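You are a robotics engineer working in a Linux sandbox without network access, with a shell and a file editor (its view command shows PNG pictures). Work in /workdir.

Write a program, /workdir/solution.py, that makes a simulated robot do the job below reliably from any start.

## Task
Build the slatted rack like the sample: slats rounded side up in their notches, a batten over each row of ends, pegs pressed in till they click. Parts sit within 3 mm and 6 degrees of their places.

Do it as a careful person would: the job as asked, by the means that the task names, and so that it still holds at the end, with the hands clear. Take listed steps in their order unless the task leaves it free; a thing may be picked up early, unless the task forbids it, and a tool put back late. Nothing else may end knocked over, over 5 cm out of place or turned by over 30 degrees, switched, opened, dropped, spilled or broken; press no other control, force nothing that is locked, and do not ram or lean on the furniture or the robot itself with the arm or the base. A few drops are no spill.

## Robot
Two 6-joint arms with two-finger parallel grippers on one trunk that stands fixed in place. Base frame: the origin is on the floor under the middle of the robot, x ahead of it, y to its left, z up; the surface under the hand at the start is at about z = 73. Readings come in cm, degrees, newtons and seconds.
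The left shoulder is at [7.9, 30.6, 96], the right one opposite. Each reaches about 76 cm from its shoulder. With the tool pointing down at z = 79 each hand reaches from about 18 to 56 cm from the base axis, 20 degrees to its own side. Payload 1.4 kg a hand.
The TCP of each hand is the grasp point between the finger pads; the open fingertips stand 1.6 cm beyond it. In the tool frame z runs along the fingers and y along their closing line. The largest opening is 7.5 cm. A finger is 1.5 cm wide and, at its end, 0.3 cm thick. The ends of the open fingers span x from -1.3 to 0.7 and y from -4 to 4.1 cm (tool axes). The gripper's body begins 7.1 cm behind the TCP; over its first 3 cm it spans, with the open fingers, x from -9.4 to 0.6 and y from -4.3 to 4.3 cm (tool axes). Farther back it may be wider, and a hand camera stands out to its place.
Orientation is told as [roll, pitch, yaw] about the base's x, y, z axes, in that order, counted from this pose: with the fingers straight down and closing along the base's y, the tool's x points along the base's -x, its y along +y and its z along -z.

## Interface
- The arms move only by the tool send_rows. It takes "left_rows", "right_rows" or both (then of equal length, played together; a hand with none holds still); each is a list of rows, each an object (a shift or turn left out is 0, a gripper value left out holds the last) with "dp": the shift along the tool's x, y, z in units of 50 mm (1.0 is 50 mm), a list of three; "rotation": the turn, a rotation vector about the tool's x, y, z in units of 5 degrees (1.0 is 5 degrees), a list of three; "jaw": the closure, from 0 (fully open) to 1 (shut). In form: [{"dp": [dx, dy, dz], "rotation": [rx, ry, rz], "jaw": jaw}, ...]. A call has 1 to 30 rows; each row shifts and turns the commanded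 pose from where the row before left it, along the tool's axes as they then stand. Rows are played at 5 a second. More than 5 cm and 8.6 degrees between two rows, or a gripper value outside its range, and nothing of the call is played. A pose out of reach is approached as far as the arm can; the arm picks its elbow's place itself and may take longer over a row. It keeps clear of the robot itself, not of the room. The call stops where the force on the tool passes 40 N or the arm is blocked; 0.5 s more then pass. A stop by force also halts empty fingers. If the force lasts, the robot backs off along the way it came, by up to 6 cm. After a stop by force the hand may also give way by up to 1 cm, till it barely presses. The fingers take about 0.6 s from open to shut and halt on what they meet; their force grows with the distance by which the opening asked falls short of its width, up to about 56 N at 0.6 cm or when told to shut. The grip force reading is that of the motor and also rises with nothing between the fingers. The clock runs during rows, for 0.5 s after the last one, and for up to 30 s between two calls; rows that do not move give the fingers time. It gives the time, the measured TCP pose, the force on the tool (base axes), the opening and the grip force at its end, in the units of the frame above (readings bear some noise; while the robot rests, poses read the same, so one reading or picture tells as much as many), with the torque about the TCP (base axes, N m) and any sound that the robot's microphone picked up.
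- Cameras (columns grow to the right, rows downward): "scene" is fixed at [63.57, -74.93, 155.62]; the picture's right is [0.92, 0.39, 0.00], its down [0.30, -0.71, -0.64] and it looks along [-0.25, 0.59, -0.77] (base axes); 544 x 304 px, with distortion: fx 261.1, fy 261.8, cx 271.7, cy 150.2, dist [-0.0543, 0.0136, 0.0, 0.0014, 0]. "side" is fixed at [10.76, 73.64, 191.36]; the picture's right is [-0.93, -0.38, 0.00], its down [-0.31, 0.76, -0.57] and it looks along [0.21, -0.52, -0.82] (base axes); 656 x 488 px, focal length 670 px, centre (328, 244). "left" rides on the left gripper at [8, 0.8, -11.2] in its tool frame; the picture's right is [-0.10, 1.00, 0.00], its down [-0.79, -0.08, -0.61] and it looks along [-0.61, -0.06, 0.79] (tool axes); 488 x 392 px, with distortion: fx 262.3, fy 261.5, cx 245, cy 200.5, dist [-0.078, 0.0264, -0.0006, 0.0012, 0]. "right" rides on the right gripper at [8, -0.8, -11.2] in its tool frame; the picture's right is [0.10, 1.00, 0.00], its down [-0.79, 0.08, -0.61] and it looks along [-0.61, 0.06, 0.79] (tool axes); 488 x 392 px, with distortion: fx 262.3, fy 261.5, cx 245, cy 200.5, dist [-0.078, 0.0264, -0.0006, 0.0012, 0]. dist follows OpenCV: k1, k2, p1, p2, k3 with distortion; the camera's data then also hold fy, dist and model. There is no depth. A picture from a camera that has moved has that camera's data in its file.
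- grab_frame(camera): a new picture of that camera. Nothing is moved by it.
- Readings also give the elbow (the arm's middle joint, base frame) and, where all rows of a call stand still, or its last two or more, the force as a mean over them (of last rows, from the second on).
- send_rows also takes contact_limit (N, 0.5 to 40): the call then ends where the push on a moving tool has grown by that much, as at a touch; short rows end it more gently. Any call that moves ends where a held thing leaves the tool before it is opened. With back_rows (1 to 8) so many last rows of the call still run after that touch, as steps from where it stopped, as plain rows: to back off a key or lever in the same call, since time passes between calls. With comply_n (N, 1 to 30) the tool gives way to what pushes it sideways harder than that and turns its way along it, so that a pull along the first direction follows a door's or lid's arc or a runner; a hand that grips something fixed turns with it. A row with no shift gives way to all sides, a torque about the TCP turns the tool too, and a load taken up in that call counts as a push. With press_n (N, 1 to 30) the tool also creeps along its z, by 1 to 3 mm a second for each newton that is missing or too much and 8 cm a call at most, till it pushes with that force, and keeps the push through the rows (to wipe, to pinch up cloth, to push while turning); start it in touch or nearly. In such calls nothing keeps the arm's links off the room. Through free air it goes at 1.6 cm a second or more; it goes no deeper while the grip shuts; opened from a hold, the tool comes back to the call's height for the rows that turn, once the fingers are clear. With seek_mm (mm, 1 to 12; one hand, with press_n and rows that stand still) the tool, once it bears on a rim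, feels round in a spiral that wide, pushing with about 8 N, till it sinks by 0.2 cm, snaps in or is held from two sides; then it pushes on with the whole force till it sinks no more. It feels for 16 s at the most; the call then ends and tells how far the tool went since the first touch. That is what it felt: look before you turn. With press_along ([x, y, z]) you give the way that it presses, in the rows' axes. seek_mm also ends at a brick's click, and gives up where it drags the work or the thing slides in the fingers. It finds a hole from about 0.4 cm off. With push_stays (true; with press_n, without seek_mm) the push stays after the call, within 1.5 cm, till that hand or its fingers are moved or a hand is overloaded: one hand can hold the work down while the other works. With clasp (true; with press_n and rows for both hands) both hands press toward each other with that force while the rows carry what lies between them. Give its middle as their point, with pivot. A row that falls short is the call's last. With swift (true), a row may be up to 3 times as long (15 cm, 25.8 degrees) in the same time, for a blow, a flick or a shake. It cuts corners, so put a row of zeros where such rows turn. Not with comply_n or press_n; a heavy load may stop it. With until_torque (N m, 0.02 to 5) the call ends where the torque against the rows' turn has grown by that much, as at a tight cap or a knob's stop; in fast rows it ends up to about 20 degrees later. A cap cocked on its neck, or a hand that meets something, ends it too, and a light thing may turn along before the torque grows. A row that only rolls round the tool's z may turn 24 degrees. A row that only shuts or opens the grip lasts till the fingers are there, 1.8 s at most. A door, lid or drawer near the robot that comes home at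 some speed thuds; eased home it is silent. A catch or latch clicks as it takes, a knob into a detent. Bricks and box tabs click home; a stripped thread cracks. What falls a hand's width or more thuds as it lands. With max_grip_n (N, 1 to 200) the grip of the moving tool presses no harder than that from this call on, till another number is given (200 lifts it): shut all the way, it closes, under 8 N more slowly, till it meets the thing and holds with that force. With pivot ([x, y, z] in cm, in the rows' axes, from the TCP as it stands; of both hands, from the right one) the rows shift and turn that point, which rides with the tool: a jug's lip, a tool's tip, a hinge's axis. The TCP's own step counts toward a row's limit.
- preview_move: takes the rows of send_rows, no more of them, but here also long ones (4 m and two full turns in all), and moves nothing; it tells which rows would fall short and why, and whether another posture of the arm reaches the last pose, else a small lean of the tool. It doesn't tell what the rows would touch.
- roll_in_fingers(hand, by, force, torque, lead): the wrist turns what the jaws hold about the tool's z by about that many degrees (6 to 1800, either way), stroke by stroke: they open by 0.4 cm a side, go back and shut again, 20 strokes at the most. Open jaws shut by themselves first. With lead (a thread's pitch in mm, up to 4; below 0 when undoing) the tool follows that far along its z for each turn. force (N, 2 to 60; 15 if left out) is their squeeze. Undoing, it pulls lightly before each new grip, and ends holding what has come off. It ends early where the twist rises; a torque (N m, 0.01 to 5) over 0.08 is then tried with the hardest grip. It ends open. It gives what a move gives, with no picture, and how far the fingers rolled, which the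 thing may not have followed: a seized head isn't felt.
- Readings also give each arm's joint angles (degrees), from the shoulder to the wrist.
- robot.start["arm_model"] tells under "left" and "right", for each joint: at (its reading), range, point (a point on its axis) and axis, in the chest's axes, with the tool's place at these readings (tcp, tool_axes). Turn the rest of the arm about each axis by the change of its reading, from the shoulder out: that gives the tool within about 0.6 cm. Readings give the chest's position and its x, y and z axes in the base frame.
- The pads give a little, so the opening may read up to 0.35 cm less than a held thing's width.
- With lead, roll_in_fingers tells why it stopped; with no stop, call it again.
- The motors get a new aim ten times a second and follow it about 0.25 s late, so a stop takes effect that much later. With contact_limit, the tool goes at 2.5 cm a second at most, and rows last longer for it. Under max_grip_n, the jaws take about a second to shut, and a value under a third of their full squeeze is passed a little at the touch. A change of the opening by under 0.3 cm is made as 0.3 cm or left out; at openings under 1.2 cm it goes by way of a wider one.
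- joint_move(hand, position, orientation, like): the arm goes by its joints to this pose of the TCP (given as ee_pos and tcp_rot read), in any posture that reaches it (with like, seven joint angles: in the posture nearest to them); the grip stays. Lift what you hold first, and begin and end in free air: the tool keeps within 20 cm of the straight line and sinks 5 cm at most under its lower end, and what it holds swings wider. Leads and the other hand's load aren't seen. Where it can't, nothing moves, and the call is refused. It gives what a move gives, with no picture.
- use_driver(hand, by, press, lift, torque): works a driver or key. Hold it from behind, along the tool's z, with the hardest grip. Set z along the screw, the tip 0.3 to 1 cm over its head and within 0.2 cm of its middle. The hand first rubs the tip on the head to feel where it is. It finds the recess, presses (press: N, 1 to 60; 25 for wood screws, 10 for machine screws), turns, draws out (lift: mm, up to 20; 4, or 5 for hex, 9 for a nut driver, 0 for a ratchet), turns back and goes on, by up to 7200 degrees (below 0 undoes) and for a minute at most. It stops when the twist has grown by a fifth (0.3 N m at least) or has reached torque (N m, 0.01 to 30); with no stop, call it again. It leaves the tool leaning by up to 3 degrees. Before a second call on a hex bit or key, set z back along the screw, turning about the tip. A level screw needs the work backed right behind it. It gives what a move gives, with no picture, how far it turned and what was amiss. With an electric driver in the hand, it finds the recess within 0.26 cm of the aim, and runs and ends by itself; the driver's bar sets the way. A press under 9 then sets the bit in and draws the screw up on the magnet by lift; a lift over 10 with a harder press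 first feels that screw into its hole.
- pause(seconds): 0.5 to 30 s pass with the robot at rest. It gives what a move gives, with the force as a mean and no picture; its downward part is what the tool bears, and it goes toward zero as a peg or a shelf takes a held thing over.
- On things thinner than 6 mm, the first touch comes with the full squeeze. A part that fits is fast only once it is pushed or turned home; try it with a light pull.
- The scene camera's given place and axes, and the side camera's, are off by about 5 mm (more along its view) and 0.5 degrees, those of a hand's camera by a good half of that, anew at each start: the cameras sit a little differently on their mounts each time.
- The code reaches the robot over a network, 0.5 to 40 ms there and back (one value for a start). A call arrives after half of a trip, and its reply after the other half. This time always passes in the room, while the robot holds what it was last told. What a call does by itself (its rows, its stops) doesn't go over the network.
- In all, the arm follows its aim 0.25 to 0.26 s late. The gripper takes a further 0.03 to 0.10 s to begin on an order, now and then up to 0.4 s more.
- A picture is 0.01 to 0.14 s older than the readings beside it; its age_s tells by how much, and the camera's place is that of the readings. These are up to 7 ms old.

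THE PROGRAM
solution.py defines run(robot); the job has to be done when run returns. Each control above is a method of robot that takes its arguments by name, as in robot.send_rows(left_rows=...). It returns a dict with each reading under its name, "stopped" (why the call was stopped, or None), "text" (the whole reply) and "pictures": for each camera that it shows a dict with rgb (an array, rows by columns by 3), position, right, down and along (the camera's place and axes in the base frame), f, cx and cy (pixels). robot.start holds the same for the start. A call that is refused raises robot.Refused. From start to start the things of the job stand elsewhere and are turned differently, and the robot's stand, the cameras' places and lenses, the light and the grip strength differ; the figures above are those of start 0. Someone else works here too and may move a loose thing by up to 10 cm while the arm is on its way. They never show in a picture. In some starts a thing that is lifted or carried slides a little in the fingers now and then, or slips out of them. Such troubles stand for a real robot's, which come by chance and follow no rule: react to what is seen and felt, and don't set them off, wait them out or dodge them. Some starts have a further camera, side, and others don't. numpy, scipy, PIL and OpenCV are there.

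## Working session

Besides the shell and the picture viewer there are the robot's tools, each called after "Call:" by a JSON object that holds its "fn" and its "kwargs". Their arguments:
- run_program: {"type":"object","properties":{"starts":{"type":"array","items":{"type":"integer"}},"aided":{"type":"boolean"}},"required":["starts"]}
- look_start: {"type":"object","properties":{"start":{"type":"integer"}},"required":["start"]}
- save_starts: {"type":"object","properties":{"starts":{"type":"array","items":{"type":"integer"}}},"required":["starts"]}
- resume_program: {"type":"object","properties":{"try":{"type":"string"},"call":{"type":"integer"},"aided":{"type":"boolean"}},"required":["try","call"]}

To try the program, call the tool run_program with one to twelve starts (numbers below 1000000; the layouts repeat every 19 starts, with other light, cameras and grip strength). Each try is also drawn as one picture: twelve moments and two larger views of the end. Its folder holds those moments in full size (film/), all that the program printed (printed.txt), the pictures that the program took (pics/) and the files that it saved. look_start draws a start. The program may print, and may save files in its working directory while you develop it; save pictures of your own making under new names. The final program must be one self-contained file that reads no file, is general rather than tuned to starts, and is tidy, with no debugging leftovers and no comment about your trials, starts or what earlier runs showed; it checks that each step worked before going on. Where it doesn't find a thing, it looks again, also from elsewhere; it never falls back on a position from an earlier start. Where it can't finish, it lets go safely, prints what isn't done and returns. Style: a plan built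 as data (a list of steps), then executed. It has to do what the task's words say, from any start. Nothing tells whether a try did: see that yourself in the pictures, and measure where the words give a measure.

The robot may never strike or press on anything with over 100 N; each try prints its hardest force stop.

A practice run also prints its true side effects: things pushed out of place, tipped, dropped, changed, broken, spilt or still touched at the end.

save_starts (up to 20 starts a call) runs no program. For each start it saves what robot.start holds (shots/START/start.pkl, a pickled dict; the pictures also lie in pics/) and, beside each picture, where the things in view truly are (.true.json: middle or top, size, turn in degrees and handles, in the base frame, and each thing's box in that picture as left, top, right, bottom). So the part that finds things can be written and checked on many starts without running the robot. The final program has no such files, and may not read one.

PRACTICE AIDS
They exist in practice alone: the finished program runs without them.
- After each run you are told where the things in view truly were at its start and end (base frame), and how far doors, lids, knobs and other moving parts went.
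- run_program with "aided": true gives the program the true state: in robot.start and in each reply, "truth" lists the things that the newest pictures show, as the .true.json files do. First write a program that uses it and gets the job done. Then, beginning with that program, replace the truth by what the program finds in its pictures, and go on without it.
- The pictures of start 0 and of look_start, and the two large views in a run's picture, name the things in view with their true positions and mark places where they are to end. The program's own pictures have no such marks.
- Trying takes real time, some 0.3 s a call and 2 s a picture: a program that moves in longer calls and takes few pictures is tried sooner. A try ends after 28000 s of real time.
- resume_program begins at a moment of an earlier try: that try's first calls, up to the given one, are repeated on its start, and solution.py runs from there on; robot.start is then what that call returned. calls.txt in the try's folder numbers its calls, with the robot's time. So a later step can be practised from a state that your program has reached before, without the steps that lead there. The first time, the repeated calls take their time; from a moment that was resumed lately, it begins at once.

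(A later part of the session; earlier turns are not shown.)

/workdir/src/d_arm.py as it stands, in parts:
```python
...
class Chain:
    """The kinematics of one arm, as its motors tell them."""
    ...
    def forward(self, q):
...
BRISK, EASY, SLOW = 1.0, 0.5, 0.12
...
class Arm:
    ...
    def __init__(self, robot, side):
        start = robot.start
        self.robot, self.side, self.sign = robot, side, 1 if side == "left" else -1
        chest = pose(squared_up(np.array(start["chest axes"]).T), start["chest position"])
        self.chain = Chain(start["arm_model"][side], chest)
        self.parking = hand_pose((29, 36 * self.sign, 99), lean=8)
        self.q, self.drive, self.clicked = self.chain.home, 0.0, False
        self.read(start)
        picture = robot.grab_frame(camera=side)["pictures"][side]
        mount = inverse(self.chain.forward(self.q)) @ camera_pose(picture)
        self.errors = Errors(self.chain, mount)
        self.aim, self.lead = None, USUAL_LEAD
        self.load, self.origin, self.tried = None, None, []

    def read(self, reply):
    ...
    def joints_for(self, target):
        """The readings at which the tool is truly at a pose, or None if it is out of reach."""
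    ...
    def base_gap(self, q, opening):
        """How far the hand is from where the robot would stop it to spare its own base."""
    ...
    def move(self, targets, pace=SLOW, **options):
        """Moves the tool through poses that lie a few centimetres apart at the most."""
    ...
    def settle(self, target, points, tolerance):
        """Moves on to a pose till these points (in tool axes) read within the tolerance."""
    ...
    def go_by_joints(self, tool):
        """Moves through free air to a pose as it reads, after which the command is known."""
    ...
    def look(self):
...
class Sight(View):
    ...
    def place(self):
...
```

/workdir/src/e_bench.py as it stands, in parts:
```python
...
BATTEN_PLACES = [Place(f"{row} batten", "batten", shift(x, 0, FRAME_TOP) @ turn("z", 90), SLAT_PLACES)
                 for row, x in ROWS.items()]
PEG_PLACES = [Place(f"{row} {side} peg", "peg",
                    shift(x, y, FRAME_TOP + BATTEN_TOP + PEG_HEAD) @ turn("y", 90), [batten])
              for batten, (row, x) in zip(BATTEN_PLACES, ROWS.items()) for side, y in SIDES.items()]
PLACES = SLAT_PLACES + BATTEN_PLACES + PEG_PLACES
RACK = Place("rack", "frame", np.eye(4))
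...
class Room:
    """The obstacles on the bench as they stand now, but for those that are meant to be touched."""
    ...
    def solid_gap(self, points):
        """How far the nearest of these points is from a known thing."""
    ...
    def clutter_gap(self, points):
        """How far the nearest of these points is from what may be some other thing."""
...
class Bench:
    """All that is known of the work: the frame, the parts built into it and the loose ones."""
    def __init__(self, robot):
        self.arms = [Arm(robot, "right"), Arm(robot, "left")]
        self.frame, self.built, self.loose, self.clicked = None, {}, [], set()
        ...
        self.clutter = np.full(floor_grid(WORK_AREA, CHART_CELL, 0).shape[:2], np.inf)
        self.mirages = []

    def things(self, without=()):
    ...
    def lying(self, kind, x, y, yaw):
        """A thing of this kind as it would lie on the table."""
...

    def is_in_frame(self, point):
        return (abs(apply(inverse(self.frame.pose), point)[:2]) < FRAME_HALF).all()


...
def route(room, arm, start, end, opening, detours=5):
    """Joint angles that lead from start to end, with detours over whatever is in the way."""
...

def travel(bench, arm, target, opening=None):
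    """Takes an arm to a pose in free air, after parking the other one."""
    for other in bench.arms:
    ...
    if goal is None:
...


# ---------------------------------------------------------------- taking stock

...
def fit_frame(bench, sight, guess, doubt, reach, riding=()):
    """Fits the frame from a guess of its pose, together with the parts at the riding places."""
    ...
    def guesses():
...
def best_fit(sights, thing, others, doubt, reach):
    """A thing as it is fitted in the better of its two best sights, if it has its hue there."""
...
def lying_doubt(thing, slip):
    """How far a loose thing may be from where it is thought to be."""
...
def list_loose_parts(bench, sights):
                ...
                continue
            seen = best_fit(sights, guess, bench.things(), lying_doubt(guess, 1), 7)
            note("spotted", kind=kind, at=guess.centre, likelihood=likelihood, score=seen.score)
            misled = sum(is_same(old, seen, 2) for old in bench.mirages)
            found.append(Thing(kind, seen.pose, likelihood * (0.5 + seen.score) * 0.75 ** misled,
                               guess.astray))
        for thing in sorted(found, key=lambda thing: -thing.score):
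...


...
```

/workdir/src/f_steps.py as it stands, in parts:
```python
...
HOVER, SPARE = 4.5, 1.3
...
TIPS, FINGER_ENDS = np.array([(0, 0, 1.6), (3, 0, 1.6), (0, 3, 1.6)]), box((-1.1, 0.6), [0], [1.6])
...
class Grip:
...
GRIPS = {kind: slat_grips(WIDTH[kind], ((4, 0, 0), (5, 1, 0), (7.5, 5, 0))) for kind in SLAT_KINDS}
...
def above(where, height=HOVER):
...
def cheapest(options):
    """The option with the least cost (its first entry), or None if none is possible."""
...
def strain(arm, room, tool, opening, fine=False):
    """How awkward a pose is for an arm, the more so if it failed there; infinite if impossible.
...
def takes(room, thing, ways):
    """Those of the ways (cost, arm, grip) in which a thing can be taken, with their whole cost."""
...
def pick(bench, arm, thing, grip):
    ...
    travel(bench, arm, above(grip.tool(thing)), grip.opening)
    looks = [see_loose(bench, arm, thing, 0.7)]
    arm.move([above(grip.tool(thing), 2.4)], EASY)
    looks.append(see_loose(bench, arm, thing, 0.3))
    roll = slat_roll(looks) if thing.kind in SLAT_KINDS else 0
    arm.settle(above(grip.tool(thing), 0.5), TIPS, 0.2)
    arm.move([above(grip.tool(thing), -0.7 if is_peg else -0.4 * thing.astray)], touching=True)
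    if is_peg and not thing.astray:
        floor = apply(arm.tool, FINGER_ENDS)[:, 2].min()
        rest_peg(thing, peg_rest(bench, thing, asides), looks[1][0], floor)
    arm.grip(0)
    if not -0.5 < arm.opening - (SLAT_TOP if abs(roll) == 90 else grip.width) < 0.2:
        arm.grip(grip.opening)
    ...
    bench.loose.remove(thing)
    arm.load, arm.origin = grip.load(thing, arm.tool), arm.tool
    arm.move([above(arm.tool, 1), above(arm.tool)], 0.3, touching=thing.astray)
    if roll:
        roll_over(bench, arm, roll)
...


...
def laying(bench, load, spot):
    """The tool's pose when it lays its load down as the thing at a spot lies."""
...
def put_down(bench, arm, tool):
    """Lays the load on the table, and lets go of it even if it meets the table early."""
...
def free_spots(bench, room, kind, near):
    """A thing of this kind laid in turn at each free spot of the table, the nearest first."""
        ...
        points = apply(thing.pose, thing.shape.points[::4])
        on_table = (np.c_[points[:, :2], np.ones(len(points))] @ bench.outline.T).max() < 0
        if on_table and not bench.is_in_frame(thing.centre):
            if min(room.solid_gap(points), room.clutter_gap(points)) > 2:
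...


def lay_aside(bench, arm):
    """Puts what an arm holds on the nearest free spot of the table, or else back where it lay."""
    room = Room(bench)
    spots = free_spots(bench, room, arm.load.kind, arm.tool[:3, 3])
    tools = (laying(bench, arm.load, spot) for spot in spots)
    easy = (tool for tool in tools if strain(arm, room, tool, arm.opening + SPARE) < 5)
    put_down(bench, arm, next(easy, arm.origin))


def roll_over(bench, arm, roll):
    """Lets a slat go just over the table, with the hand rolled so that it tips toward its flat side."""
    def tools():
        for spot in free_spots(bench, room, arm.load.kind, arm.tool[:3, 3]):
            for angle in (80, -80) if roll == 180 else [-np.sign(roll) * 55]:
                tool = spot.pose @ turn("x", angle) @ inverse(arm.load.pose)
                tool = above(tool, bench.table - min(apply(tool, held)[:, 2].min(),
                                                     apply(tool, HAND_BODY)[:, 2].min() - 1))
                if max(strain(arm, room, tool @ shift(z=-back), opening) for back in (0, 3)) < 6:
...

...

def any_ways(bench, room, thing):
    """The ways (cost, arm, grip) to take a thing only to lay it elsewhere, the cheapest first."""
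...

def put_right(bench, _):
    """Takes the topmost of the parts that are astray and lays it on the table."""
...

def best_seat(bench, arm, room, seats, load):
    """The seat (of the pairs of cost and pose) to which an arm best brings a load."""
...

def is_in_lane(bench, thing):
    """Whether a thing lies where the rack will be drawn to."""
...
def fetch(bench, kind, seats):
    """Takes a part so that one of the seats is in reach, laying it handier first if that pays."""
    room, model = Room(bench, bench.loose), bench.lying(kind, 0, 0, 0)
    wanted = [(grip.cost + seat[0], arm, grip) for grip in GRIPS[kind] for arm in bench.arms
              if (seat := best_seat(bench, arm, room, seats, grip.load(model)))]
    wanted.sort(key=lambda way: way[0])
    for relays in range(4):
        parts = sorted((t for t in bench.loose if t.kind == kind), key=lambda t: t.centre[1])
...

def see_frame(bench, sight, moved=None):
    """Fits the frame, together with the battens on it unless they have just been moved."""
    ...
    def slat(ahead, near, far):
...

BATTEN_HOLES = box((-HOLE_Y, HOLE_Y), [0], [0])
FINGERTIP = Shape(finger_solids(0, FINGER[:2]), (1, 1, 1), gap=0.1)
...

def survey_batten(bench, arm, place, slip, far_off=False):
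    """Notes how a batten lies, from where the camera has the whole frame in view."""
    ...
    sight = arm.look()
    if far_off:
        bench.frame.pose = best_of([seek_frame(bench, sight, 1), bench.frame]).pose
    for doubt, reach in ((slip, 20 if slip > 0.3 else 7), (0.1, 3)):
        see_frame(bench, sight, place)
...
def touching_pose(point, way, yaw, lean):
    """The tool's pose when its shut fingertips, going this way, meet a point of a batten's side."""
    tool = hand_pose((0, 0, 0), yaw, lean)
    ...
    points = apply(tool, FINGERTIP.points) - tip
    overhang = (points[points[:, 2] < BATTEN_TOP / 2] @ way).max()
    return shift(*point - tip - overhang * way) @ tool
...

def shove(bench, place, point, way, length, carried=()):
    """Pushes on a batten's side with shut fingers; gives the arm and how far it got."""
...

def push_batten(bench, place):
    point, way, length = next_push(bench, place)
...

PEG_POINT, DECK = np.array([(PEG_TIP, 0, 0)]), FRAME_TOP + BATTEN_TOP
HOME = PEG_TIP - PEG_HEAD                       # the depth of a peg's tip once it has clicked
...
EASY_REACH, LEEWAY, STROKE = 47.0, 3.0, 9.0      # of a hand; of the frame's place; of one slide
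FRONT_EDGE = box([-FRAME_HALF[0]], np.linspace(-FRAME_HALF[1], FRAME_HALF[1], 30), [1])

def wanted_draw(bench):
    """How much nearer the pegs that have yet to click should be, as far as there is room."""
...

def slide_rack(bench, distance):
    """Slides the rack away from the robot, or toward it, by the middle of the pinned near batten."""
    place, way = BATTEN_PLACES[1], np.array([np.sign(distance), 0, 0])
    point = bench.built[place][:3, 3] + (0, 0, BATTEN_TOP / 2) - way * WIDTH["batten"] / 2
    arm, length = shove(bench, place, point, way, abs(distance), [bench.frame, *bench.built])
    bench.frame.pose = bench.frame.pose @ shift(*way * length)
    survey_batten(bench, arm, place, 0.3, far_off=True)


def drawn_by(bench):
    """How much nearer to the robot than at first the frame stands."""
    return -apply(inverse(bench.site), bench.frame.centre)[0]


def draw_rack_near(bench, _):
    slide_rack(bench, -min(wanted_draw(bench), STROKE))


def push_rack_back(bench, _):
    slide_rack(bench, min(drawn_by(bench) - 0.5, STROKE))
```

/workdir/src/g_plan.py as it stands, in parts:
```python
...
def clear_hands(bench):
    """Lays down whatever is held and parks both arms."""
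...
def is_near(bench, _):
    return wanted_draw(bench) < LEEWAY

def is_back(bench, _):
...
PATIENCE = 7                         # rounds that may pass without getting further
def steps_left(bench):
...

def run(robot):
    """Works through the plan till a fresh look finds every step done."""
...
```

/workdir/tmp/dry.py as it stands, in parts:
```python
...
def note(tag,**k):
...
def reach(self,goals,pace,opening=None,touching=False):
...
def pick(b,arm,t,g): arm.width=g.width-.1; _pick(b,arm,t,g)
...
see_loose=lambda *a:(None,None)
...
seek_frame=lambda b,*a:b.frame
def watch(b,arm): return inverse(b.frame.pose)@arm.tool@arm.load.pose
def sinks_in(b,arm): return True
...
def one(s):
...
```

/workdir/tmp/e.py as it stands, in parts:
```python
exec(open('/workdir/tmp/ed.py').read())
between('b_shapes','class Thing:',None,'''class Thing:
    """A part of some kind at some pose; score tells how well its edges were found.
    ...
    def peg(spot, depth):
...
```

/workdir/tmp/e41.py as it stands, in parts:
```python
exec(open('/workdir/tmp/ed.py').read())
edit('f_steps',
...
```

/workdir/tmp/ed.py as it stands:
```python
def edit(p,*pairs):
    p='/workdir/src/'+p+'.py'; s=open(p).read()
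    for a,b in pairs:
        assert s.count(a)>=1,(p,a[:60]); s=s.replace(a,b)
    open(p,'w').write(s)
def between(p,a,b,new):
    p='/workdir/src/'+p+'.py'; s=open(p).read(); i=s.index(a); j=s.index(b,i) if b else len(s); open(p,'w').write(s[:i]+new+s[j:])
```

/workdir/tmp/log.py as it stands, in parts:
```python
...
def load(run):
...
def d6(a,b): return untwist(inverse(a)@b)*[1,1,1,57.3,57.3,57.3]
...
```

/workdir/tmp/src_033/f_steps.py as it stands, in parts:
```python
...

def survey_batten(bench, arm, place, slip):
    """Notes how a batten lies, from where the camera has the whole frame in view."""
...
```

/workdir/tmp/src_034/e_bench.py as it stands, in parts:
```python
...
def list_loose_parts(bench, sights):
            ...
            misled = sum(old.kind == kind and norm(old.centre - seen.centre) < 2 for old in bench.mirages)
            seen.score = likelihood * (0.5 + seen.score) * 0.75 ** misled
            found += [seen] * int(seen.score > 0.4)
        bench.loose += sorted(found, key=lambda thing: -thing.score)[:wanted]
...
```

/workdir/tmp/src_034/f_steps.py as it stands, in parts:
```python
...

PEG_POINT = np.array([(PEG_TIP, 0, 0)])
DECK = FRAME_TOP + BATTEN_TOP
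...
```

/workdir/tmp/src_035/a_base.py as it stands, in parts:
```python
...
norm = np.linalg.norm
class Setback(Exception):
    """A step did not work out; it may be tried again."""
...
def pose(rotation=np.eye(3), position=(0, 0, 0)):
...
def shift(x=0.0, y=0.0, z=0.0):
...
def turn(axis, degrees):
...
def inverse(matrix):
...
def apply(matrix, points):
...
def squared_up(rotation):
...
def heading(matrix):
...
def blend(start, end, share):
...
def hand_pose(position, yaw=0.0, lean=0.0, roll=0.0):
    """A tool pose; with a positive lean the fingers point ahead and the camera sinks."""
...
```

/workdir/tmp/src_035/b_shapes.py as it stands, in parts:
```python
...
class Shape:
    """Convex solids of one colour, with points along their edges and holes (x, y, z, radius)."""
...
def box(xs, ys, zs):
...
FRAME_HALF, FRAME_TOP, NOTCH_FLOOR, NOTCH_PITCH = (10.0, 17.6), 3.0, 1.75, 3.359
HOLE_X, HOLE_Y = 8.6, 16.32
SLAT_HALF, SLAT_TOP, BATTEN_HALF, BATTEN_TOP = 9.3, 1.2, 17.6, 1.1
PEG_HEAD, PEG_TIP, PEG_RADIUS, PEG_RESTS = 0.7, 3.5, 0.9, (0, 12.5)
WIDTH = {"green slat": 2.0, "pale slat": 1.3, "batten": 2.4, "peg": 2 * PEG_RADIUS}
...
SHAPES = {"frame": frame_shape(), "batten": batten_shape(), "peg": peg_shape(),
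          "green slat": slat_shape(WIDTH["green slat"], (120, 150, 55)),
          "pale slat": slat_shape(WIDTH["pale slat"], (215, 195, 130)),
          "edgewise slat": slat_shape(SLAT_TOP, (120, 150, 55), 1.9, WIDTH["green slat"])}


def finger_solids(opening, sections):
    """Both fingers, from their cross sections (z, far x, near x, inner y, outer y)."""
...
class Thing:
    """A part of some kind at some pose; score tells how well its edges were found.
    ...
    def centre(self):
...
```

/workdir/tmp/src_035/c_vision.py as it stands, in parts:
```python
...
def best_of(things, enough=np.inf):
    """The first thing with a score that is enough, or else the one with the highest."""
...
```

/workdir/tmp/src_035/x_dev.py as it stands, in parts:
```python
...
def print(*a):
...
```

```bash
cd /workdir && cat > tmp/st.py <<'EOF'
exec(open('/workdir/tmp/log.py').read().split("if __name__")[0])
np.set_printoptions(precision=1,suppress=True,linewidth=200)
class R:
    class Refused(Exception): pass
    def __init__(s,st): s.start=st
    def grab_frame(s,camera): return s.start
def bench_at(run,shot):
    L,_=load(run); b=Bench(R(L[0]['start'])); S=[e for e in L if e['tag']=='place' and e['shot']<=shot][-1]['state']; named={p.name:p for p in PLACES}
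    for a,(values,lead,drive) in zip(b.arms,S['arms']): a.errors.values,a.lead,a.drive=values,lead,drive
    b.frame,b.built=Thing('frame',S['frame']),{named[n]:w for n,w in S['built'].items()}; b.clicked={named[n] for n in S['clicked']}
    b.loose,b.table,b.outline,b.site=[Thing(*t,1) for t in S['loose']],S['table'],S['outline'],S['site']
    b.clutter=[e for e in L if e['tag']=='stock' and e['shot']<=shot][-1]['clutter']
    return b,L
EOF
python - <<'EOF'
exec(open('/workdir/tmp/st.py').read())
b,L=bench_at('037_start20',199); place=PEG_PLACES[1]; print(b.frame.centre,heading(b.frame.pose),place.name)
seats = [above(place.pose, 0.25) @ turn("x", angle) for angle in range(0, 360, 15)]
outward = place.pose[:2, 3] / norm(place.pose[:2, 3])
seats=[(2.5 * (1 - seat[:2, 2] @ outward), seat) for seat in seats]
room, model = Room(b, b.loose), b.lying('peg', 0, 0, 0)
for g in GRIPS['peg']:
    for arm in b.arms:
        s=best_seat(b,arm,room,seats,g.load(model))
        if s: print(g.yaw,g.lean,arm.side,round(s[0],1),np.degrees(arm.joints_for(b.frame.pose@s[1]@inverse(g.load(model).pose))))
for e in L:
    if e['tag']=='fit' and e['kind']=='peg' and e['number'] in(208,209): print(e['number'],e['score'],d6(e['guess'],e['pose']))
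EOF
```

```text
[42.8  2.  73.1] -7.6684739534648445 far left peg
180 -39 right 35.7 [46.2 74.6 37.8 21.1 94.8  6.8]
180 -39 left 1.2 [  4.5  50.8  80.   36.9  47.4 -76.1]
180 -30 right 6.4 [46.6 66.4 60.4 -2.3 95.9  6. ]
180 -30 left 1.2 [  1.7  51.7  82.6  32.7  38.2 -77.5]
0 30 left 0.7 [-4.7 61.6 80.5 33.6 37.3 91.9]
208 0.6067058760509243 [ 0.1 -0.   0.   0.  -0.  -0.1]
209 0.5931373527063858 [ 0.   0.   0.  -0.  -0.2  0. ]
209 0.6682746630460913 [ 0.  0.  0. -0. -0. -0.]
```

```bash
cd /workdir && for r in "037_start21 187 188" "037_start21 223 224" "037_start20 292 293" "037_start20 304 305"; do set -- $r; python tmp/log.py $1 list $2 $3 fit setback | cut -c1-130 | head -14; echo; done
```

```text
187 fit frame 0.86 d[-0.12  0.18  0.25  0.3  -0.09  0.01] at [45.86  0.6  73.72]
188 fit frame 0.12 d[-0.69  0.2   0.89 -4.51  8.9  -2.32] at [45.28  0.79 74.37]
188 fit frame 0.10 d[-0.48 -0.28  0.78 -3.39  5.05 -3.65] at [45.53  0.7  74.26]
188 fit frame 0.18 d[-0.75 -0.39  0.67 -5.86 13.52 -2.08] at [45.75  5.11 71.14]
188 fit frame 0.16 d[ 0.61 -0.79 -2.32 -4.33  4.01 -0.84] at [45.61  0.71 74.16]
188 fit frame 0.18 d[-0.05  0.19  0.16 -1.25 -0.29 -0.9 ] at [45.74  5.32 71.29]
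188 fit frame 0.12 d[-1.09  0.11  0.34 -0.25 -0.81 -0.26] at [45.74  5.26 71.48]
188 fit frame 0.16 d[ 0.68  0.11  0.32 -1.54  0.91 -0.7 ] at [45.52  5.27 71.51]
188 fit frame 0.25 d[-0.26 -0.91  0.52  1.16 -0.52  0.66] at [45.62  5.27 71.69]
188 fit frame 0.21 d[-0.01 -0.96  0.23  0.52 -0.84  0.09] at [45.74  3.19 71.57]
188 setback why=Setback: the frame is not where it was

223 fit frame 0.86 d[-0.12  0.17  0.2   0.27 -0.   -0.06] at [45.84  0.63 73.68]
224 fit frame 0.12 d[-0.23  0.18  0.98 -4.3   5.78 -1.5 ] at [45.48  0.81 74.45]
224 fit frame 0.05 d[-0.33  0.26  0.73 -2.3   4.69 -2.86] at [45.65  0.74 74.21]
224 fit frame 0.13 d[-0.83 -0.3   0.86 -4.55 13.68 -1.6 ] at [45.67  5.2  71.34]
224 fit frame 0.12 d[ 0.86 -0.97 -2.7  -2.49  2.07 -0.19] at [45.86  0.53 73.78]
224 fit frame 0.26 d[-0.1   0.04  0.33  0.37 -0.79  0.2 ] at [45.65  5.26 71.68]
224 fit frame 0.11 d[-1.07  0.03  0.29  0.41 -0.81  0.22] at [45.67  5.25 71.64]
224 fit frame 0.24 d[ 0.86  0.04  0.33 -0.08 -0.57  0.05] at [45.61  5.26 71.7 ]
224 fit frame 0.19 d[-0.05 -0.6   0.25 -0.29 -0.72 -0.24] at [45.69  5.61 71.56]
224 fit frame 0.19 d[-0.16 -0.08  0.37  0.99 -0.61  0.65] at [45.58  4.15 71.83]
224 fit batten 0.28 d[ 0.22  0.79  0.   -0.03 -0.   -0.74] at [37.3   5.91 76.63]
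224 fit batten 0.01 d[ 0.34  0.61 -0.   -0.01 -0.01 -0.13] at [37.36  6.11 76.61]
224 fit batten 0.18 d[ 0.15 -0.39  0.   -0.01 -0.01 -3.56] at [37.35  5.91 76.63]
224 fit batten 0.11 d[ 0.1   0.16 -0.    0.    0.    2.2 ] at [38.76  5.84 76.31]

292 fit frame 0.70 d[-0.   -0.04  0.09 -0.12 -0.28  0.06] at [54.61 -0.19 73.16]
293 fit frame 0.14 d[ 0.67  0.03  0.02 -0.45  0.63  0.19] at [55.37 -0.3  73.09]
293 fit frame 0.19 d[  2.08   0.18  -0.65  -3.   -16.01   0.83] at [58.07 -0.75 72.42]
293 fit frame 0.08 d[ 0.48  0.24 -0.93  4.12  6.79  1.07] at [53.01 -0.33 75.14]
293 fit frame 0.16 d[ 0.17  0.05 -0.59 -0.84 -0.42 -0.24] at [58.4  -0.79 71.9 ]
293 fit frame 0.12 d[-0.98  0.04  0.14  1.   -0.72  0.19] at [58.06 -0.7  72.56]
293 fit frame 0.15 d[ 1.21  0.2  -1.58 -5.51  3.52 -1.3 ] at [58.72 -0.76 70.95]
293 fit frame 0.15 d[ 0.17 -0.79 -0.57 -0.81 -0.5  -0.24] at [58.42 -0.64 71.91]
293 fit frame 0.16 d[ 0.13  1.01 -0.39 -1.33 -0.46 -0.35] at [58.3  -0.81 72.07]
293 setback why=Setback: the frame is not where it was

304 fit frame 0.80 d[ 0.42 -0.06  0.08 -0.1  -0.03  0.41] at [54.64 -0.17 73.15]
305 fit frame 0.11 d[-0.52 -0.04  0.64  0.62  5.37  0.42] at [54.34 -0.16 73.71]
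305 fit frame 0.17 d[  1.92   0.21  -0.47  -2.63 -15.87   0.95] at [57.92 -0.69 72.6 ]
305 fit frame 0.05 d[ 0.15  0.1  -0.19  3.13  6.26  0.41] at [52.67 -0.42 75.88]
305 fit frame 0.14 d[ 0.17  0.05 -0.62 -1.2  -0.34 -0.32] at [58.25 -0.74 72.04]
305 fit frame 0.18 d[-0.96  0.01  0.    0.98 -0.63  0.18] at [57.96 -0.69 72.61]
305 fit frame 0.12 d[ 1.21  0.06 -1.05 -3.47  1.06 -0.81] at [58.4  -0.77 71.64]
305 fit frame 0.14 d[ 0.16 -0.77 -0.55 -1.32 -0.37 -0.35] at [58.25 -0.54 72.1 ]
305 fit frame 0.13 d[ 0.13  0.97 -0.41 -2.18 -0.51 -0.56] at [58.14 -0.78 72.24]
305 setback why=Setback: the frame is not where it was
```

```bash
cd /workdir && python - <<'EOF'
exec(open('/workdir/tmp/log.py').read().split("if __name__")[0])
np.set_printoptions(precision=2,suppress=True,linewidth=200)
for run,side,rs in (('037_start20','right',((0,4),(131,135),(211,215),(223,227),(246,250))),('037_start20','left',((5,9),(136,140),(216,220),(228,232),(251,255),(298,302),(490,530))),('037_start21','right',((0,4),(188,192),(224,228),(282,286)))):
  L,_=load(run); st=L[0]['start']; chest = pose(squared_up(np.array(st["chest axes"]).T), st["chest position"]); c=Chain(st['arm_model'][side],chest)
  for a,b in rs:
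    S=[e for e in L if e['tag']=='send' and e['side']==side and a<=e['shot']<=b and e['aim'] is not None and e['tool'][2,3]>93 and abs(e['aim']-e['q']).max()<.06]
    print(run,side,a,len(S),np.degrees(np.mean([e['aim']-e['q'] for e in S],0)),np.mean([c.forward(e['aim'])[:3,3]-c.forward(e['q'])[:3,3] for e in S],0))
EOF
sed -n 1,3p runs/037_start20/calls.txt
```

```text
037_start20 right 0 5 [ 0.13  0.    0.19 -0.13  0.08  0.28] [-0.05  0.01 -0.08]
037_start20 right 131 6 [ 0.09 -0.02  0.02 -0.1  -0.07  0.16] [-0.02  0.06 -0.02]
037_start20 right 211 6 [-0.49 -0.38  1.66 -1.18 -0.32 -0.34] [-0.29 -0.26 -0.53]
037_start20 right 223 6 [ 0.01  0.    0.19 -0.01  0.08  0.13] [-0.12 -0.01 -0.1 ]
037_start20 right 246 6 [ 0.14 -0.04  0.2  -0.2   0.11  0.25] [-0.03  0.03 -0.06]
037_start20 left 5 5 [ 0.27  0.15 -0.03  0.05  0.05  0.3 ] [-0.03 -0.1  -0.09]
037_start20 left 136 5 [0.42 0.07 0.03 0.01 0.16 0.41] [-0.08 -0.2  -0.05]
037_start20 left 216 5 [ 0.19 -0.53  0.64 -0.02  0.22  0.49] [-0.33 -0.08  0.04]
037_start20 left 228 5 [ 0.15 -0.38  0.6  -0.07  0.14  0.48] [-0.26 -0.06 -0.01]
037_start20 left 251 5 [ 0.17  0.15  0.1  -0.02  0.18  0.23] [-0.07 -0.02 -0.11]
037_start20 left 298 5 [-0.01 -0.34  0.84 -0.57  0.15 -0.03] [-0.16  0.1  -0.17]
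037_start20 left 490 16 [-0.97  0.57 -0.36  0.08 -0.33 -0.09] [ 0.06  0.44 -0.14]
037_start21 right 0 5 [ 0.18  0.19 -0.14 -0.07  0.02  0.26] [ 0.05  0.11 -0.05]
037_start21 right 188 6 [-0.38 -0.22  0.39 -0.14 -0.29 -0.27] [-0.13 -0.15 -0.09]
037_start21 right 224 6 [-0.12 -0.18  0.61 -0.6  -0.27 -0.11] [-0.05 -0.02 -0.18]
037_start21 right 282 6 [ 0.22 -0.49  1.42 -1.15 -0.43  0.33] [-0.16  0.29 -0.38]
1 0.1 s grab_frame
2 0.1 s grab_frame
3 0.8 s joint_move
```

```bash
cd /workdir && cp -r src tmp/src_037 && python - <<'EOF'
exec(open('tmp/ed.py').read())
edit('b_shapes',('''def finger_solids(''','''SHAPES["standing peg"] = Shape([apply(shift(z=PEG_HEAD) @ turn("y", -90), solid)
                                for solid in SHAPES["peg"].solids], (190, 150, 95), gap=0.15)


def finger_solids('''))
edit('b_shapes',('''WIDTH["green slat"])}


SHAPES["standing''','''WIDTH["green slat"])}
SHAPES["standing'''))
edit('d_arm',('self.load, self.origin, self.tried = None, None, []','self.load, self.tried = None, []'))
between('e_bench','def travel(','# ---------------------------------------------------------------- taking stock','''def go(bench, arm, target, opening=None):
    """Takes an arm to a pose in free air. High up, it renews the command, which drifts in time."""
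    goal = arm.joints_for(target)
    if goal is None:
        raise Setback(f"the {arm.side} arm does not reach")
    way = route(Room(bench), arm, arm.q, goal, max(arm.opening, opening or 0))
    arm.reach(way, EASY if arm.load else BRISK, opening)
    if target[2, 3] > bench.table + 14:
        arm.go_by_joints(arm.chain.forward(arm.aim))


def travel(bench, arm, target, opening=None):
    """Takes an arm to a pose in free air, after parking the other one."""
    for other in bench.arms:
        if other is not arm and norm(other.tool[:3, 3] - other.parking[:3, 3]) > 8:
            go(bench, other, other.parking)
    go(bench, arm, target, opening)


''')
edit('e_bench',('''            seen = best_fit(sights, guess, bench.things(), lying_doubt(guess, 1), 7)
            note("spotted", kind=kind,''','''            guesses = [guess]
            if kind == "peg" and not guess.astray:
                guesses.append(bench.lying("standing peg", *guess.centre[:2], 0))
            seen = best_of((best_fit(sights, thing, bench.things(), lying_doubt(thing, 1), 7)
                            for thing in guesses), 0.7)
            note("spotted", kind=seen.kind,'''),
('''            found.append(Thing(kind, seen.pose, likelihood * (0.5 + seen.score) * 0.75 ** misled,
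                               guess.astray))''','''            score = likelihood * (0.5 + seen.score) * 0.75 ** misled
            found.append(Thing(seen.kind, seen.pose, score, guess.astray or seen.kind != kind))'''),
('''    def is_in_frame(self, point):''','''    def overstep(self, points):
        """How far the outermost of these points is beyond where the parts lay at first."""
        return (points[:, :2] @ self.outline[:, :2].T + self.outline[:, 2]).max()

    def is_in_frame(self, point):'''),
('self.mirages = []','self.mirages, self.draws = [], 0'))

edit('f_steps',
('''    looks = [see_loose(bench, arm, thing, 0.7)]
''','''    looks = [see_loose(bench, arm, thing, 0.7)]
    if strain(arm, Room(bench, [thing]), grip.tool(thing), grip.opening) == np.inf:
        raise Setback(f"the hand has no room at the {thing.kind}")
'''),
('''    arm.settle(above(grip.tool(thing), 0.5), TIPS, 0.2)
    arm.move([above(grip.tool(thing), -0.7 if is_peg else -0.4 * thing.astray)], touching=True)
''','''    tool = grip.tool(thing)
    arm.settle(above(tool, 0.5), TIPS, 0.2)
    arm.move([above(tool, -0.7 if is_peg else -0.4 * thing.astray)], touching=True)
'''),
('''    arm.grip(0)
    if not -0.5 < arm.opening''','''    for opening in np.arange(grip.opening - 0.4, grip.width, -0.4) if grip.skew else ():
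        arm.grip(opening)
    arm.grip(0)
    if not -0.5 < arm.opening'''),
('''    arm.load, arm.origin = grip.load(thing, arm.tool), arm.tool
    arm.move([above(arm.tool, 1), above(arm.tool)], 0.3, touching=thing.astray)
''','''    arm.load = grip.load(thing, arm.tool)
    arm.move([above(tool, 1), above(tool)], 0.3, touching=thing.astray)
'''),
('''        on_table = (np.c_[points[:, :2], np.ones(len(points))] @ bench.outline.T).max() < 0
        if on_table and not bench.is_in_frame(thing.centre):''','''        if bench.overstep(points) < 0 and not bench.is_in_frame(thing.centre):'''))
between('f_steps','def lay_aside(','def roll_over(','''def lay_aside(bench, arm):
    """Puts what an arm holds on a free spot of the table nearby, flat if the hand can do that."""
    room, options = Room(bench), []
    for flat in free_spots(bench, room, arm.load.kind, arm.tool[:3, 3]):
        aslant = Thing(flat.kind, hand_pose(flat.centre, heading(flat.pose), 15) @ arm.load.pose)
        for cost, spot in ((20, aslant), (0, flat)):
            tool = laying(bench, arm.load, spot)
            options.append((cost + strain(arm, room, tool, arm.opening + SPARE, fine=True), tool))
        if options[-1][0] < 5:
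            break
    best = cheapest(options)
    if not best:
        raise Setback(f"there is no room to put the {arm.load.kind} down")
    put_down(bench, arm, best[1])


''')
between('f_steps','def put_right(','def best_seat(','''def topple(bench, peg):
    """Pushes over a peg that stands on its head, with the side of the shut fingers."""
    def stroke(yaw, side):
        return [hand_pose(peg.centre + (0, 0, 4.4), yaw, 15) @ shift(y=side * y) for y in (-2, 3)]

    def cost(arm, yaw, side):
        start, end = stroke(yaw, side)
        landing = (peg.centre + end[:3, 3] - start[:3, 3] + (0, 0, 1))[None]
        space = min(room.solid_gap(landing), room.clutter_gap(landing), -bench.overstep(landing), 6)
        return strain(arm, room, start, 0) + strain(arm, room, end, 0) - space

    room = Room(bench, [peg])
    ways = itertools.product(bench.arms, range(-90, 91, 30), (1, -1))
    best = cheapest((cost(*way), *way) for way in ways)
    if best:
        _, arm, yaw, side = best
        travel(bench, arm, above(stroke(yaw, side)[0]), 0)
        see_loose(bench, arm, peg, 0.7)
        start, end = stroke(yaw, side)
        arm.move([start, end, above(end)], 0.3, touching=True)
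        raise Setback("a peg stood on its head")


def put_right(bench, _):
    """Takes the topmost of the parts that are astray and lays it on the table."""
    thing = max((thing for thing in bench.loose if thing.astray), key=lambda t: t.centre[2])
    if thing.kind == "standing peg":
        topple(bench, thing)
    else:
        for _, arm, grip in any_ways(bench, Room(bench, [thing]), thing):
            note("stray", kind=thing.kind, at=thing.centre, yaw=grip.yaw, lean=grip.lean)
            pick(bench, arm, thing, grip)
            return lay_aside(bench, arm)
    bench.mirages.append(thing)
    raise Setback(f"a {thing.kind} lies where the fingers cannot take it")


def handier_spot(bench, thing, wanted):
    """The cheapest way (cost, arm, grip, thing, spot) to lay a thing where a wanted way takes it.

    If there is none, it is the way to bring the thing between the two arms.
    """
    room = Room(bench, [thing])
    ways = any_ways(bench, room, thing)[:6]
    front, options = apply(bench.frame.pose, (-FRAME_HALF[0] - 5, 0, 0)), []
    for spot in itertools.islice(free_spots(bench, room, thing.kind, front), 600 * bool(ways)):
        then = cheapest(takes(room, spot, wanted))
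        if then or not options:
            first = cheapest(
                (cost + strain(arm, room, laying(bench, grip.load(thing), spot), grip.opening),
                 arm, grip) for cost, arm, grip in ways)
            if first:
                options.append((first[0] + (then[0] if then else 100), *first[1:], thing, spot))
        if sum(option[0] < ways[0][0] + wanted[0][0] + 10 for option in options) > 8:
            break
    return cheapest(options)


''')
edit('f_steps',('''    room, model = Room(bench, bench.loose), bench.lying(kind, 0, 0, 0)
    wanted = [(grip.cost + seat[0], arm, grip) for grip in GRIPS[kind] for arm in bench.arms
              if (seat := best_seat(bench, arm, room, seats, grip.load(model)))]
    wanted.sort(key=lambda way: way[0])
''','''    wanted = seating_ways(bench, kind, seats)
'''),
('''def is_in_lane(''','''def seating_ways(bench, kind, seats):
    """The ways (cost, arm, grip) to bring a part to a seat, however it rests; the cheapest first."""
    room, rests = Room(bench, bench.loose), PEG_RESTS if kind == "peg" else [0]
    ways = []
    for arm, grip in itertools.product(bench.arms, GRIPS[kind]):
        loads = (grip.load(Thing(kind, turn("y", rest))) for rest in rests)
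        options = [best_seat(bench, arm, room, seats, load) for load in loads]
        if all(options):
            ways.append((grip.cost + max(cost for cost, _ in options), arm, grip))
    return sorted(ways, key=lambda way: way[0])


def is_in_lane('''))
between('f_steps','def see_frame(','def watch(','''FRAME_SLIPS = [shift(x, y) for x, y in ((0, 0), (1, 0), (-1, 0), (0, 1), (0, -1), (2, 0), (-2, 0))]
FRAME_SLIPS += [shift(x) @ turn("z", yaw) for x in (0, 1.5, -1.5) for yaw in (4, -4)]


def see_frame(bench, sight, moved=None):
    """Fits the frame, together with the battens on it unless they have just been moved."""
    def slipped(slip):
        seen = fit_frame(bench, sight, bench.frame.pose @ slip,
                         (0.5, 0.5, 0.4, 1.2, 1.2, 1.2), 10, riding)
        seen.score *= 1 if slip is FRAME_SLIPS[0] else 0.75
        return seen

    riding = [place for place in BATTEN_PLACES if place is not moved]
    seen = best_of(map(slipped, FRAME_SLIPS), 0.42)
    if seen.score < 0.25:
        raise Setback("the frame is not where it was")
    bench.frame.pose = seen.pose


''')
edit('f_steps',('def survey_batten(bench, arm, place, slip, far_off=False):','def survey_batten(bench, arm, place, slip):'),
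('''    if far_off:
        bench.frame.pose = best_of([seek_frame(bench, sight, 1), bench.frame]).pose
''',''),
('''    """The tool's pose when its shut fingertips, going this way, meet a point of a batten's side."""''',
 '''    """The tool's pose when its fingers, going this way with their tips at a point, meet a batten."""'''),
('overhang = (points[points[:, 2] < BATTEN_TOP / 2] @ way).max()','overhang = (points[points[:, 2] < DECK - point[2]] @ way).max()'),
('''PEG_POINT, DECK = np.array([(PEG_TIP, 0, 0)]), FRAME_TOP + BATTEN_TOP''','PEG_POINT = np.array([(PEG_TIP, 0, 0)])'),
('''BATTEN_HOLES = box((-HOLE_Y, HOLE_Y), [0], [0])''','''BATTEN_HOLES, DECK = box((-HOLE_Y, HOLE_Y), [0], [0]), FRAME_TOP + BATTEN_TOP'''))
between('f_steps','def shove(','def push_batten(','''def shove(bench, place, point, way, length, opening=0, carried=()):
    """Pushes on a batten's side with the fingers; gives the arm and how far it got."""
    def stroke(yaw, lean):
        touch = touching_pose(point, way, yaw, lean)
        return [bench.frame.pose @ shift(*way * distance) @ touch for distance in (-0.7, length)]

    def cost(arm, yaw, lean):
        strains = (strain(arm, room, tool, opening) for room, tool in zip(rooms, stroke(yaw, lean)))
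        return sum(strains) + (abs(yaw) * (1 + opening) + lean) / 20

    rooms, rise = (Room(bench, [place]), Room(bench, [place, *carried])), DECK + 2 - point[2]
    free = [arm for arm in bench.arms if not arm.load]
    best = cheapest((cost(*way), *way) for way in
                    itertools.product(free, range(-30, 31, 15), (8, 20, 30, 40, 50)))
    if not best:
        raise Setback(f"the {place.name} is out of reach")
    _, arm, yaw, lean = best
    note("push", side=arm.side, cost=best[0], yaw=yaw, lean=lean, point=point, way=way, length=length)
    travel(bench, arm, above(stroke(yaw, lean)[0], rise), opening)
    see_frame(bench, arm.look())
    start, end = stroke(yaw, lean)
    if carried:
        arm.settle(above(start, 1.5), TIPS[:1], 0.2)
    arm.settle(start, TIPS[:1], 0.15)
    shares = np.linspace(0, 1 - 0.05 / (length + 0.7), 2 + int(length / 3))[1:]
    arm.move([blend(start, end, share) for share in shares], touching=length > 1)
    lack = apply(end - arm.tool, TIPS[0]) @ bench.frame.pose[:3, :3] @ way
    back = blend(end, start, (0.7 + max(lack, 0)) / (length + 0.7))
    arm.move([back, above(back, rise)], 0.3, touching=bool(carried))
    return arm, length - lack


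''')
between('f_steps','def slide_rack(','def drawn_by(','''def slide_rack(bench, distance):
    """Slides the rack away from the robot, or toward it, by the middle of the pinned near batten.

    The fingers straddle the middle slat, and aim beyond the goal by what the soft arm gives way.
    """
    place, before = BATTEN_PLACES[1], drawn_by(bench)
    way = np.sign(distance) * (inverse(bench.frame.pose) @ bench.site)[:3, 0]
    point = np.array([-HOLE_X - np.sign(distance) * 1.4, 0, NOTCH_FLOOR + 0.2])
    arm, length = shove(bench, place, point, way, abs(distance) + DRAG_GIVE,
                        WIDTH["green slat"] + 1.2, [bench.frame, *bench.built])
    bench.frame.pose = bench.frame.pose @ shift(*way * length)
    survey_batten(bench, arm, place, 0.3)
    if abs(drawn_by(bench) - before) < 1:
        raise Setback("the rack does not slide")


''')
edit('f_steps',('''FRONT_EDGE = box(''','''DRAG_GIVE, MOST_DRAWS = 2.0, 4
FRONT_EDGE = box('''),
('''    slide_rack(bench, -min(wanted_draw(bench), STROKE))''','''    bench.draws += 1
    slide_rack(bench, -min(wanted_draw(bench), STROKE))'''),
('min(drawn_by(bench) - 0.5, STROKE)','min(drawn_by(bench) - 0.7, STROKE)'))
edit('g_plan',('return wanted_draw(bench) < LEEWAY','return wanted_draw(bench) < LEEWAY or bench.draws >= MOST_DRAWS'))
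between('g_plan','def run(robot):',None,'''def attempt(action, *arguments):
    """What an action gives, or None after a setback."""
    try:
        return action(*arguments)
    except (Setback, arguments[0].refusal) as setback:
        print("Setback:", setback)
        return None


def wind_up(bench):
    """Leaves the hands empty and parked, and the rack where it stood; tells whether that is so."""
    clear_hands(bench)
    if bench.draws and not is_back(bench, RACK):
        push_rack_back(bench, RACK)
        return False
    return True


def run(robot):
    """Works through the plan till a fresh look finds every step done."""
    bench, most, idle_rounds = Bench(robot), 0, 0
    while idle_rounds < PATIENCE and not attempt(work_round, bench):
        done = len(bench.built) + len(bench.clicked)
        most, idle_rounds = max(most, done), 0 if done > most else idle_rounds + 1
    if not any(attempt(wind_up, bench) for _ in range(4)):
        attempt(clear_hands, bench)
    undone = [f"{action.__name__} ({place.name})" for action, place in steps_left(bench)]
    print("Not done: " + ", ".join(undone) if undone else "The rack is built.")
''')
edit('g_plan',('def attempt(action, *arguments):','def attempt(action, bench):'),('return action(*arguments)','return action(bench)'),('arguments[0].refusal','bench.arms[0].robot.Refused'))
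EOF
cat tmp/lib.py | head -20; python tmp/mk.py; OMP_NUM_THREADS=1 timeout 560 python tmp/dry.py 2>&1 | cut -c1-260
```

```text
import sys,pickle,glob,json,time,os
os.chdir('/workdir')
for f in sorted(glob.glob('src/[a-w]_*.py')): exec(compile(open(f).read(),f,'exec'))
np.set_printoptions(precision=2,suppress=True,linewidth=170)
def mosaic(ims,cols,path='tmp/a.png',k=1):
    ims=[cv2.resize(i,None,fx=k,fy=k,interpolation=cv2.INTER_CUBIC if k>1 else cv2.INTER_AREA) if k!=1 else i for i in ims]
    while len(ims)%cols: ims.append(ims[0]*0)
    cv2.imwrite(path,np.vstack([np.hstack(ims[i:i+cols]) for i in range(0,len(ims),cols)])[:,:,::-1])
def draw(view,things,others=(),k=2,crop=None,mask=False):
    im=cv2.resize(np.clip(view.image-4,0,255).astype(np.uint8),None,fx=k,fy=k,interpolation=cv2.INTER_CUBIC)
    if mask:
        cs,_=cv2.findContours(cv2.resize(view.hidden,None,fx=k,fy=k,interpolation=0),cv2.RETR_LIST,cv2.CHAIN_APPROX_SIMPLE); cv2.drawContours(im,cs,-1,(0,200,255),1)
    for t in things:
        idx,steps,sides=expected_edges(view,t,list(others)+list(things))
        if not len(idx): continue
        px,ac,_=image_edges(view,t,idx); off=find_edges(view,t,px,ac,steps,sides,2)
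        for p,o in zip(px,off):
            x,y=((p+.5)*k-.5).round().astype(int); im[max(y-(k>1),0):y+1,max(x-(k>1),0):x+1]=(0,0,255) if abs(o)<0.9 else (255,0,0)
    if crop: im=im[crop[1]*k:crop[3]*k,crop[0]*k:crop[2]*k]
    return im
0 (15): (3) (2) (0) r-30/2:32q132 r-30/6:27q76 (10) r30/5:30q71 [l38,0/13] l30/5:30q70 (11) 26s
1 (15): (9) (2) (2) (2) (2) r30/5:32q101 [r30,0/2] l-39/4:32q101 (11) (8) r30/5:32q85 [r10,0/7] l30/5:30q71 (11) (10) 27s
2 (15): (4) (2) (2) r-39/0:32q129 r-30/4:25q62 (11) r30/7:32q85 [r38,0/23] r-39/17:16q59 P10:30q77 (11) 27s
3 (15): (5) (2) (2) (1) r30/7:32q118 [r-10,0/4] r-39/6:26q67 (11) [r25,0/9] r-30/6:31q81 [r10,0/19] r-39/6:23q61 P10:28q65 (11) 32s
4 (15): (8) (2) (2) (2) (1) r30/5:32q102 [r10,0/1] l-39/4:28q108 (11) (9) r30/5:32q88 [r30,0/13] l-39/1:30q82 (11) (10) 27s
5 (15): (8) (2) (2) (2) (1) r30/5:32q88 [r-10,0/4] r-39/7:25q66 (11) r30/6:30q90 [r30,0/21] l30/5:29q79 (11) 32s
6 (15): (8) (2) (2) (2) (1) [r-10,0/1] r-39/6:32q115 [r-10,0/3] r-39/6:24q72 P10:29q74 (11) (7) [r10,0/8] r30/7:32q86 [r30,0/2] l-39/1:30q79 (11/15) (8) 39s
7 (15): [l42,25/8] (4) (2) (2) r30/5:32q104 r-30/8:17q71 P10:32q102 (9) r30/5:29q74 [r10,0/11] l30/10:31q80 (10) 31s
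8 (15): (1) (1) r30/5:32q113 [r-10,0/2] r-39/5:28q72 (11) r30/15:31q73 [r10,0/2] l-39/1:29q66 (11) 28s
9 (15): (5) (2) (2) (1) r30/5:32q106 [r-10,0/1] l-39/4:32q120 (11) [r-10,0/2] r-39/3:30q70 [r25,0/19] l30/6:30q70 (11) 34s
10 (15): [l22,0/1] r30/5:32q121 [r-10,0/5] l-39/4:32q142 (8) [r-10,0/6] r30/7:30q67 [r-10,0/15] l30/5:30q64 !!rack: the near batten is out of reach!! !!rack: the near batten is out of reach!! !!rack: the near batten is out of reach!! 34s
11 (15): (8) (2) (2) (2) (1) [l25,0/6] r-39/6:31q118 [r10,0/1] l-39/4:32q114 (11) (6) r30/7:30q72 [r-10,0/6] l30/5:31q78 (11) (7) 36s
12 (15): [l42,25/22] (9) (2) (2) (2) (2) r30/5:32q90 [r10,0/1] l-39/4:32q115 (11) (6) r30/7:32q87 [r-10,0/15] r-39/14:16q61 P10:30q78 (11) (7) 33s
13 (15): (8) (2) (2) (2) (1) r-39/2:32q115 r-39/2:24q72 P10:29q74 (11) (7) r-30/5:32q92 [r10,0/6] r-39/5:25q62 (11/15) (8) 25s
14 (15): (4) (2) (2) r-39/0:31q128 l30/5:32q119 (11) r-30/5:30q70 l30/5:31q76 (11) 21s
15 (15): (8) (2) (2) (2) (1) r-39/3:32q119 [r-10,0/1] l-39/4:32q109 (11) (8) r30/5:31q73 [r30,0/3] l-30/2:31q72 !!rack: the near batten is out of reach!! !!rack: the near batten is out of reach!! !!rack: the near batten is out of reach!! 24s
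16 (15): (1) (1) r-39/0:32q138 r-39/2:27q74 (10) r-39/1:32q97 l30/11:29q64 !!rack: the near batten is out of reach!! !!rack: the near batten is out of reach!! !!rack: the near batten is out of reach!! 24s
17 (15): r-39/6:22q138 P10:32q102 [r-10,0/1] l-39/4:32q138 (8) r-39/3:30q66 [r-10,0/7] l30/5:31q77 (9) 29s
18 (15): (4) (2) (2) r-39/1:30q132 r-30/4:20q62 P10:32q93 (11) r-39/1:31q80 [l-10,0/3] l-39/1:29q74 (11) 23s
```

```bash
cd /workdir && python - <<'EOF'
exec(open('/workdir/tmp/st.py').read())
b,L=bench_at('037_start21',180)
for x in (34,36,38,40):
  b.frame.pose=shift(x,0,73); place=BATTEN_PLACES[1]; point=np.array([-10,0,1.95]); way=np.array([1.,0,0]); room=Room(b,[place]); arm=b.arms[0]
  print(x)
  for yaw in (-30,0,30,60):
    row=[]
    for lean in (-10,0,8,20,30):
        t=b.frame.pose@shift(-.7)@touching_pose(point,way,yaw,lean); q=arm.joints_for(t)
        row.append('   noIK    ' if q is None else f"{strain(arm,room,t,0):5.1f}/{arm.base_gap(q,0):4.1f} ")
    print('  yaw',yaw,*row)
EOF
```

```text
34
  yaw -30   2.1/ 1.6    7.9/ 0.4    inf/-0.7    inf/-3.3    inf/-5.6 
  yaw 0   4.6/ 1.1    inf/ 0.1    inf/-1.1    inf/-3.6    inf/-5.9 
  yaw 30   4.9/ 1.0    inf/-0.1    inf/-1.3    inf/-3.7    inf/-5.7 
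  yaw 60   0.0/ 2.1    7.2/ 0.6    inf/-0.4    inf/-1.5    inf/-2.0 
36
  yaw -30   0.0/ 2.2    6.5/ 0.7    inf/-0.8    inf/-3.1    inf/-4.6 
  yaw 0   1.3/ 1.7    inf/ 0.3    inf/-1.1    inf/-3.6    inf/-5.4 
  yaw 30   2.1/ 1.6    inf/ 0.1    inf/-1.3    inf/-3.3    inf/-4.7 
  yaw 60   0.0/ 3.5    0.0/ 2.2    3.7/ 1.3    7.3/ 0.5    inf/ 0.1 
38
  yaw -30   0.0/ 3.2    3.4/ 1.3    inf/-0.2    inf/-1.8    inf/-2.9 
  yaw 0   0.0/ 2.2    inf/ 0.3    inf/-1.0    inf/-2.7    inf/-4.2 
  yaw 30   0.0/ 2.6    5.8/ 0.8    inf/-0.4    inf/-2.0    inf/-3.0 
  yaw 60   0.0/ 5.2    0.0/ 4.1    0.0/ 3.3    0.0/ 2.6    0.0/ 2.2 
40
  yaw -30   0.0/ 4.8    0.0/ 3.1    1.7/ 1.7    inf/ 0.1    inf/-0.8 
  yaw 0   0.0/ 3.8    0.0/ 2.0    inf/ 0.2    inf/-1.3    inf/-2.5 
  yaw 30   0.0/ 4.3    0.0/ 2.7    3.1/ 1.4    inf/-0.1    inf/-0.9 
  yaw 60   0.0/ 7.1    0.0/ 6.1    0.0/ 5.4    0.0/ 4.7    0.0/ 4.3 
```

```bash
cd /workdir && python - <<'EOF'
exec(open('tmp/ed.py').read())
edit('f_steps',('itertools.product(free, range(-30, 31, 15), (8, 20, 30, 40, 50)))','itertools.product(free, range(-75, 76, 15), (-8, 8, 20, 30, 40, 50)))'),
('return sum(strains) + (abs(yaw) * (1 + opening) + lean) / 20','return sum(strains) + (abs(yaw) * (1 + opening) + lean) / 20 + 5 * (lean < 0)'),
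('''    The fingers straddle the middle slat, and aim beyond the goal by what the soft arm gives way.
''','''    To draw it, the fingers straddle the middle slat. They aim further by what the arm gives way.
'''),
('''    arm, length = shove(bench, place, point, way, abs(distance) + DRAG_GIVE,
                        WIDTH["green slat"] + 1.2, [bench.frame, *bench.built])''','''    opening = (WIDTH["green slat"] + 1.2) * (distance < 0)
    arm, length = shove(bench, place, point, way, abs(distance) + DRAG_GIVE, opening,
                        [bench.frame, *bench.built])'''))
EOF
python tmp/mk.py; OMP_NUM_THREADS=1 timeout 560 python tmp/dry.py 10 15 16 13 2>&1 | cut -c1-260; python tmp/mk.py 037_start20 "draw_rack_near" 0
```

```text
10 (15): [l22,0/1] r30/5:32q121 [r-10,0/5] l-39/4:32q142 (8) [r-10,0/6] r30/7:30q67 [r-10,0/15] l30/5:30q64 (10) 31s
15 (15): (8) (2) (2) (2) (1) r-39/3:32q119 [r-10,0/1] l-39/4:32q109 (11) (8) r30/5:31q73 [r30,0/3] l-30/2:31q72 (11) (9) 33s
16 (15): (1) (1) r-39/0:32q138 r-39/2:27q74 (10) r-39/1:32q97 l30/11:29q64 (11) 25s
13 (15): (8) (2) (2) (2) (1) r-39/2:32q115 r-39/2:24q72 P10:29q74 (11) (7) r-30/5:32q92 [r10,0/6] r-39/5:25q62 (11) (8) 32s
resume 037_start20 call 575
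```

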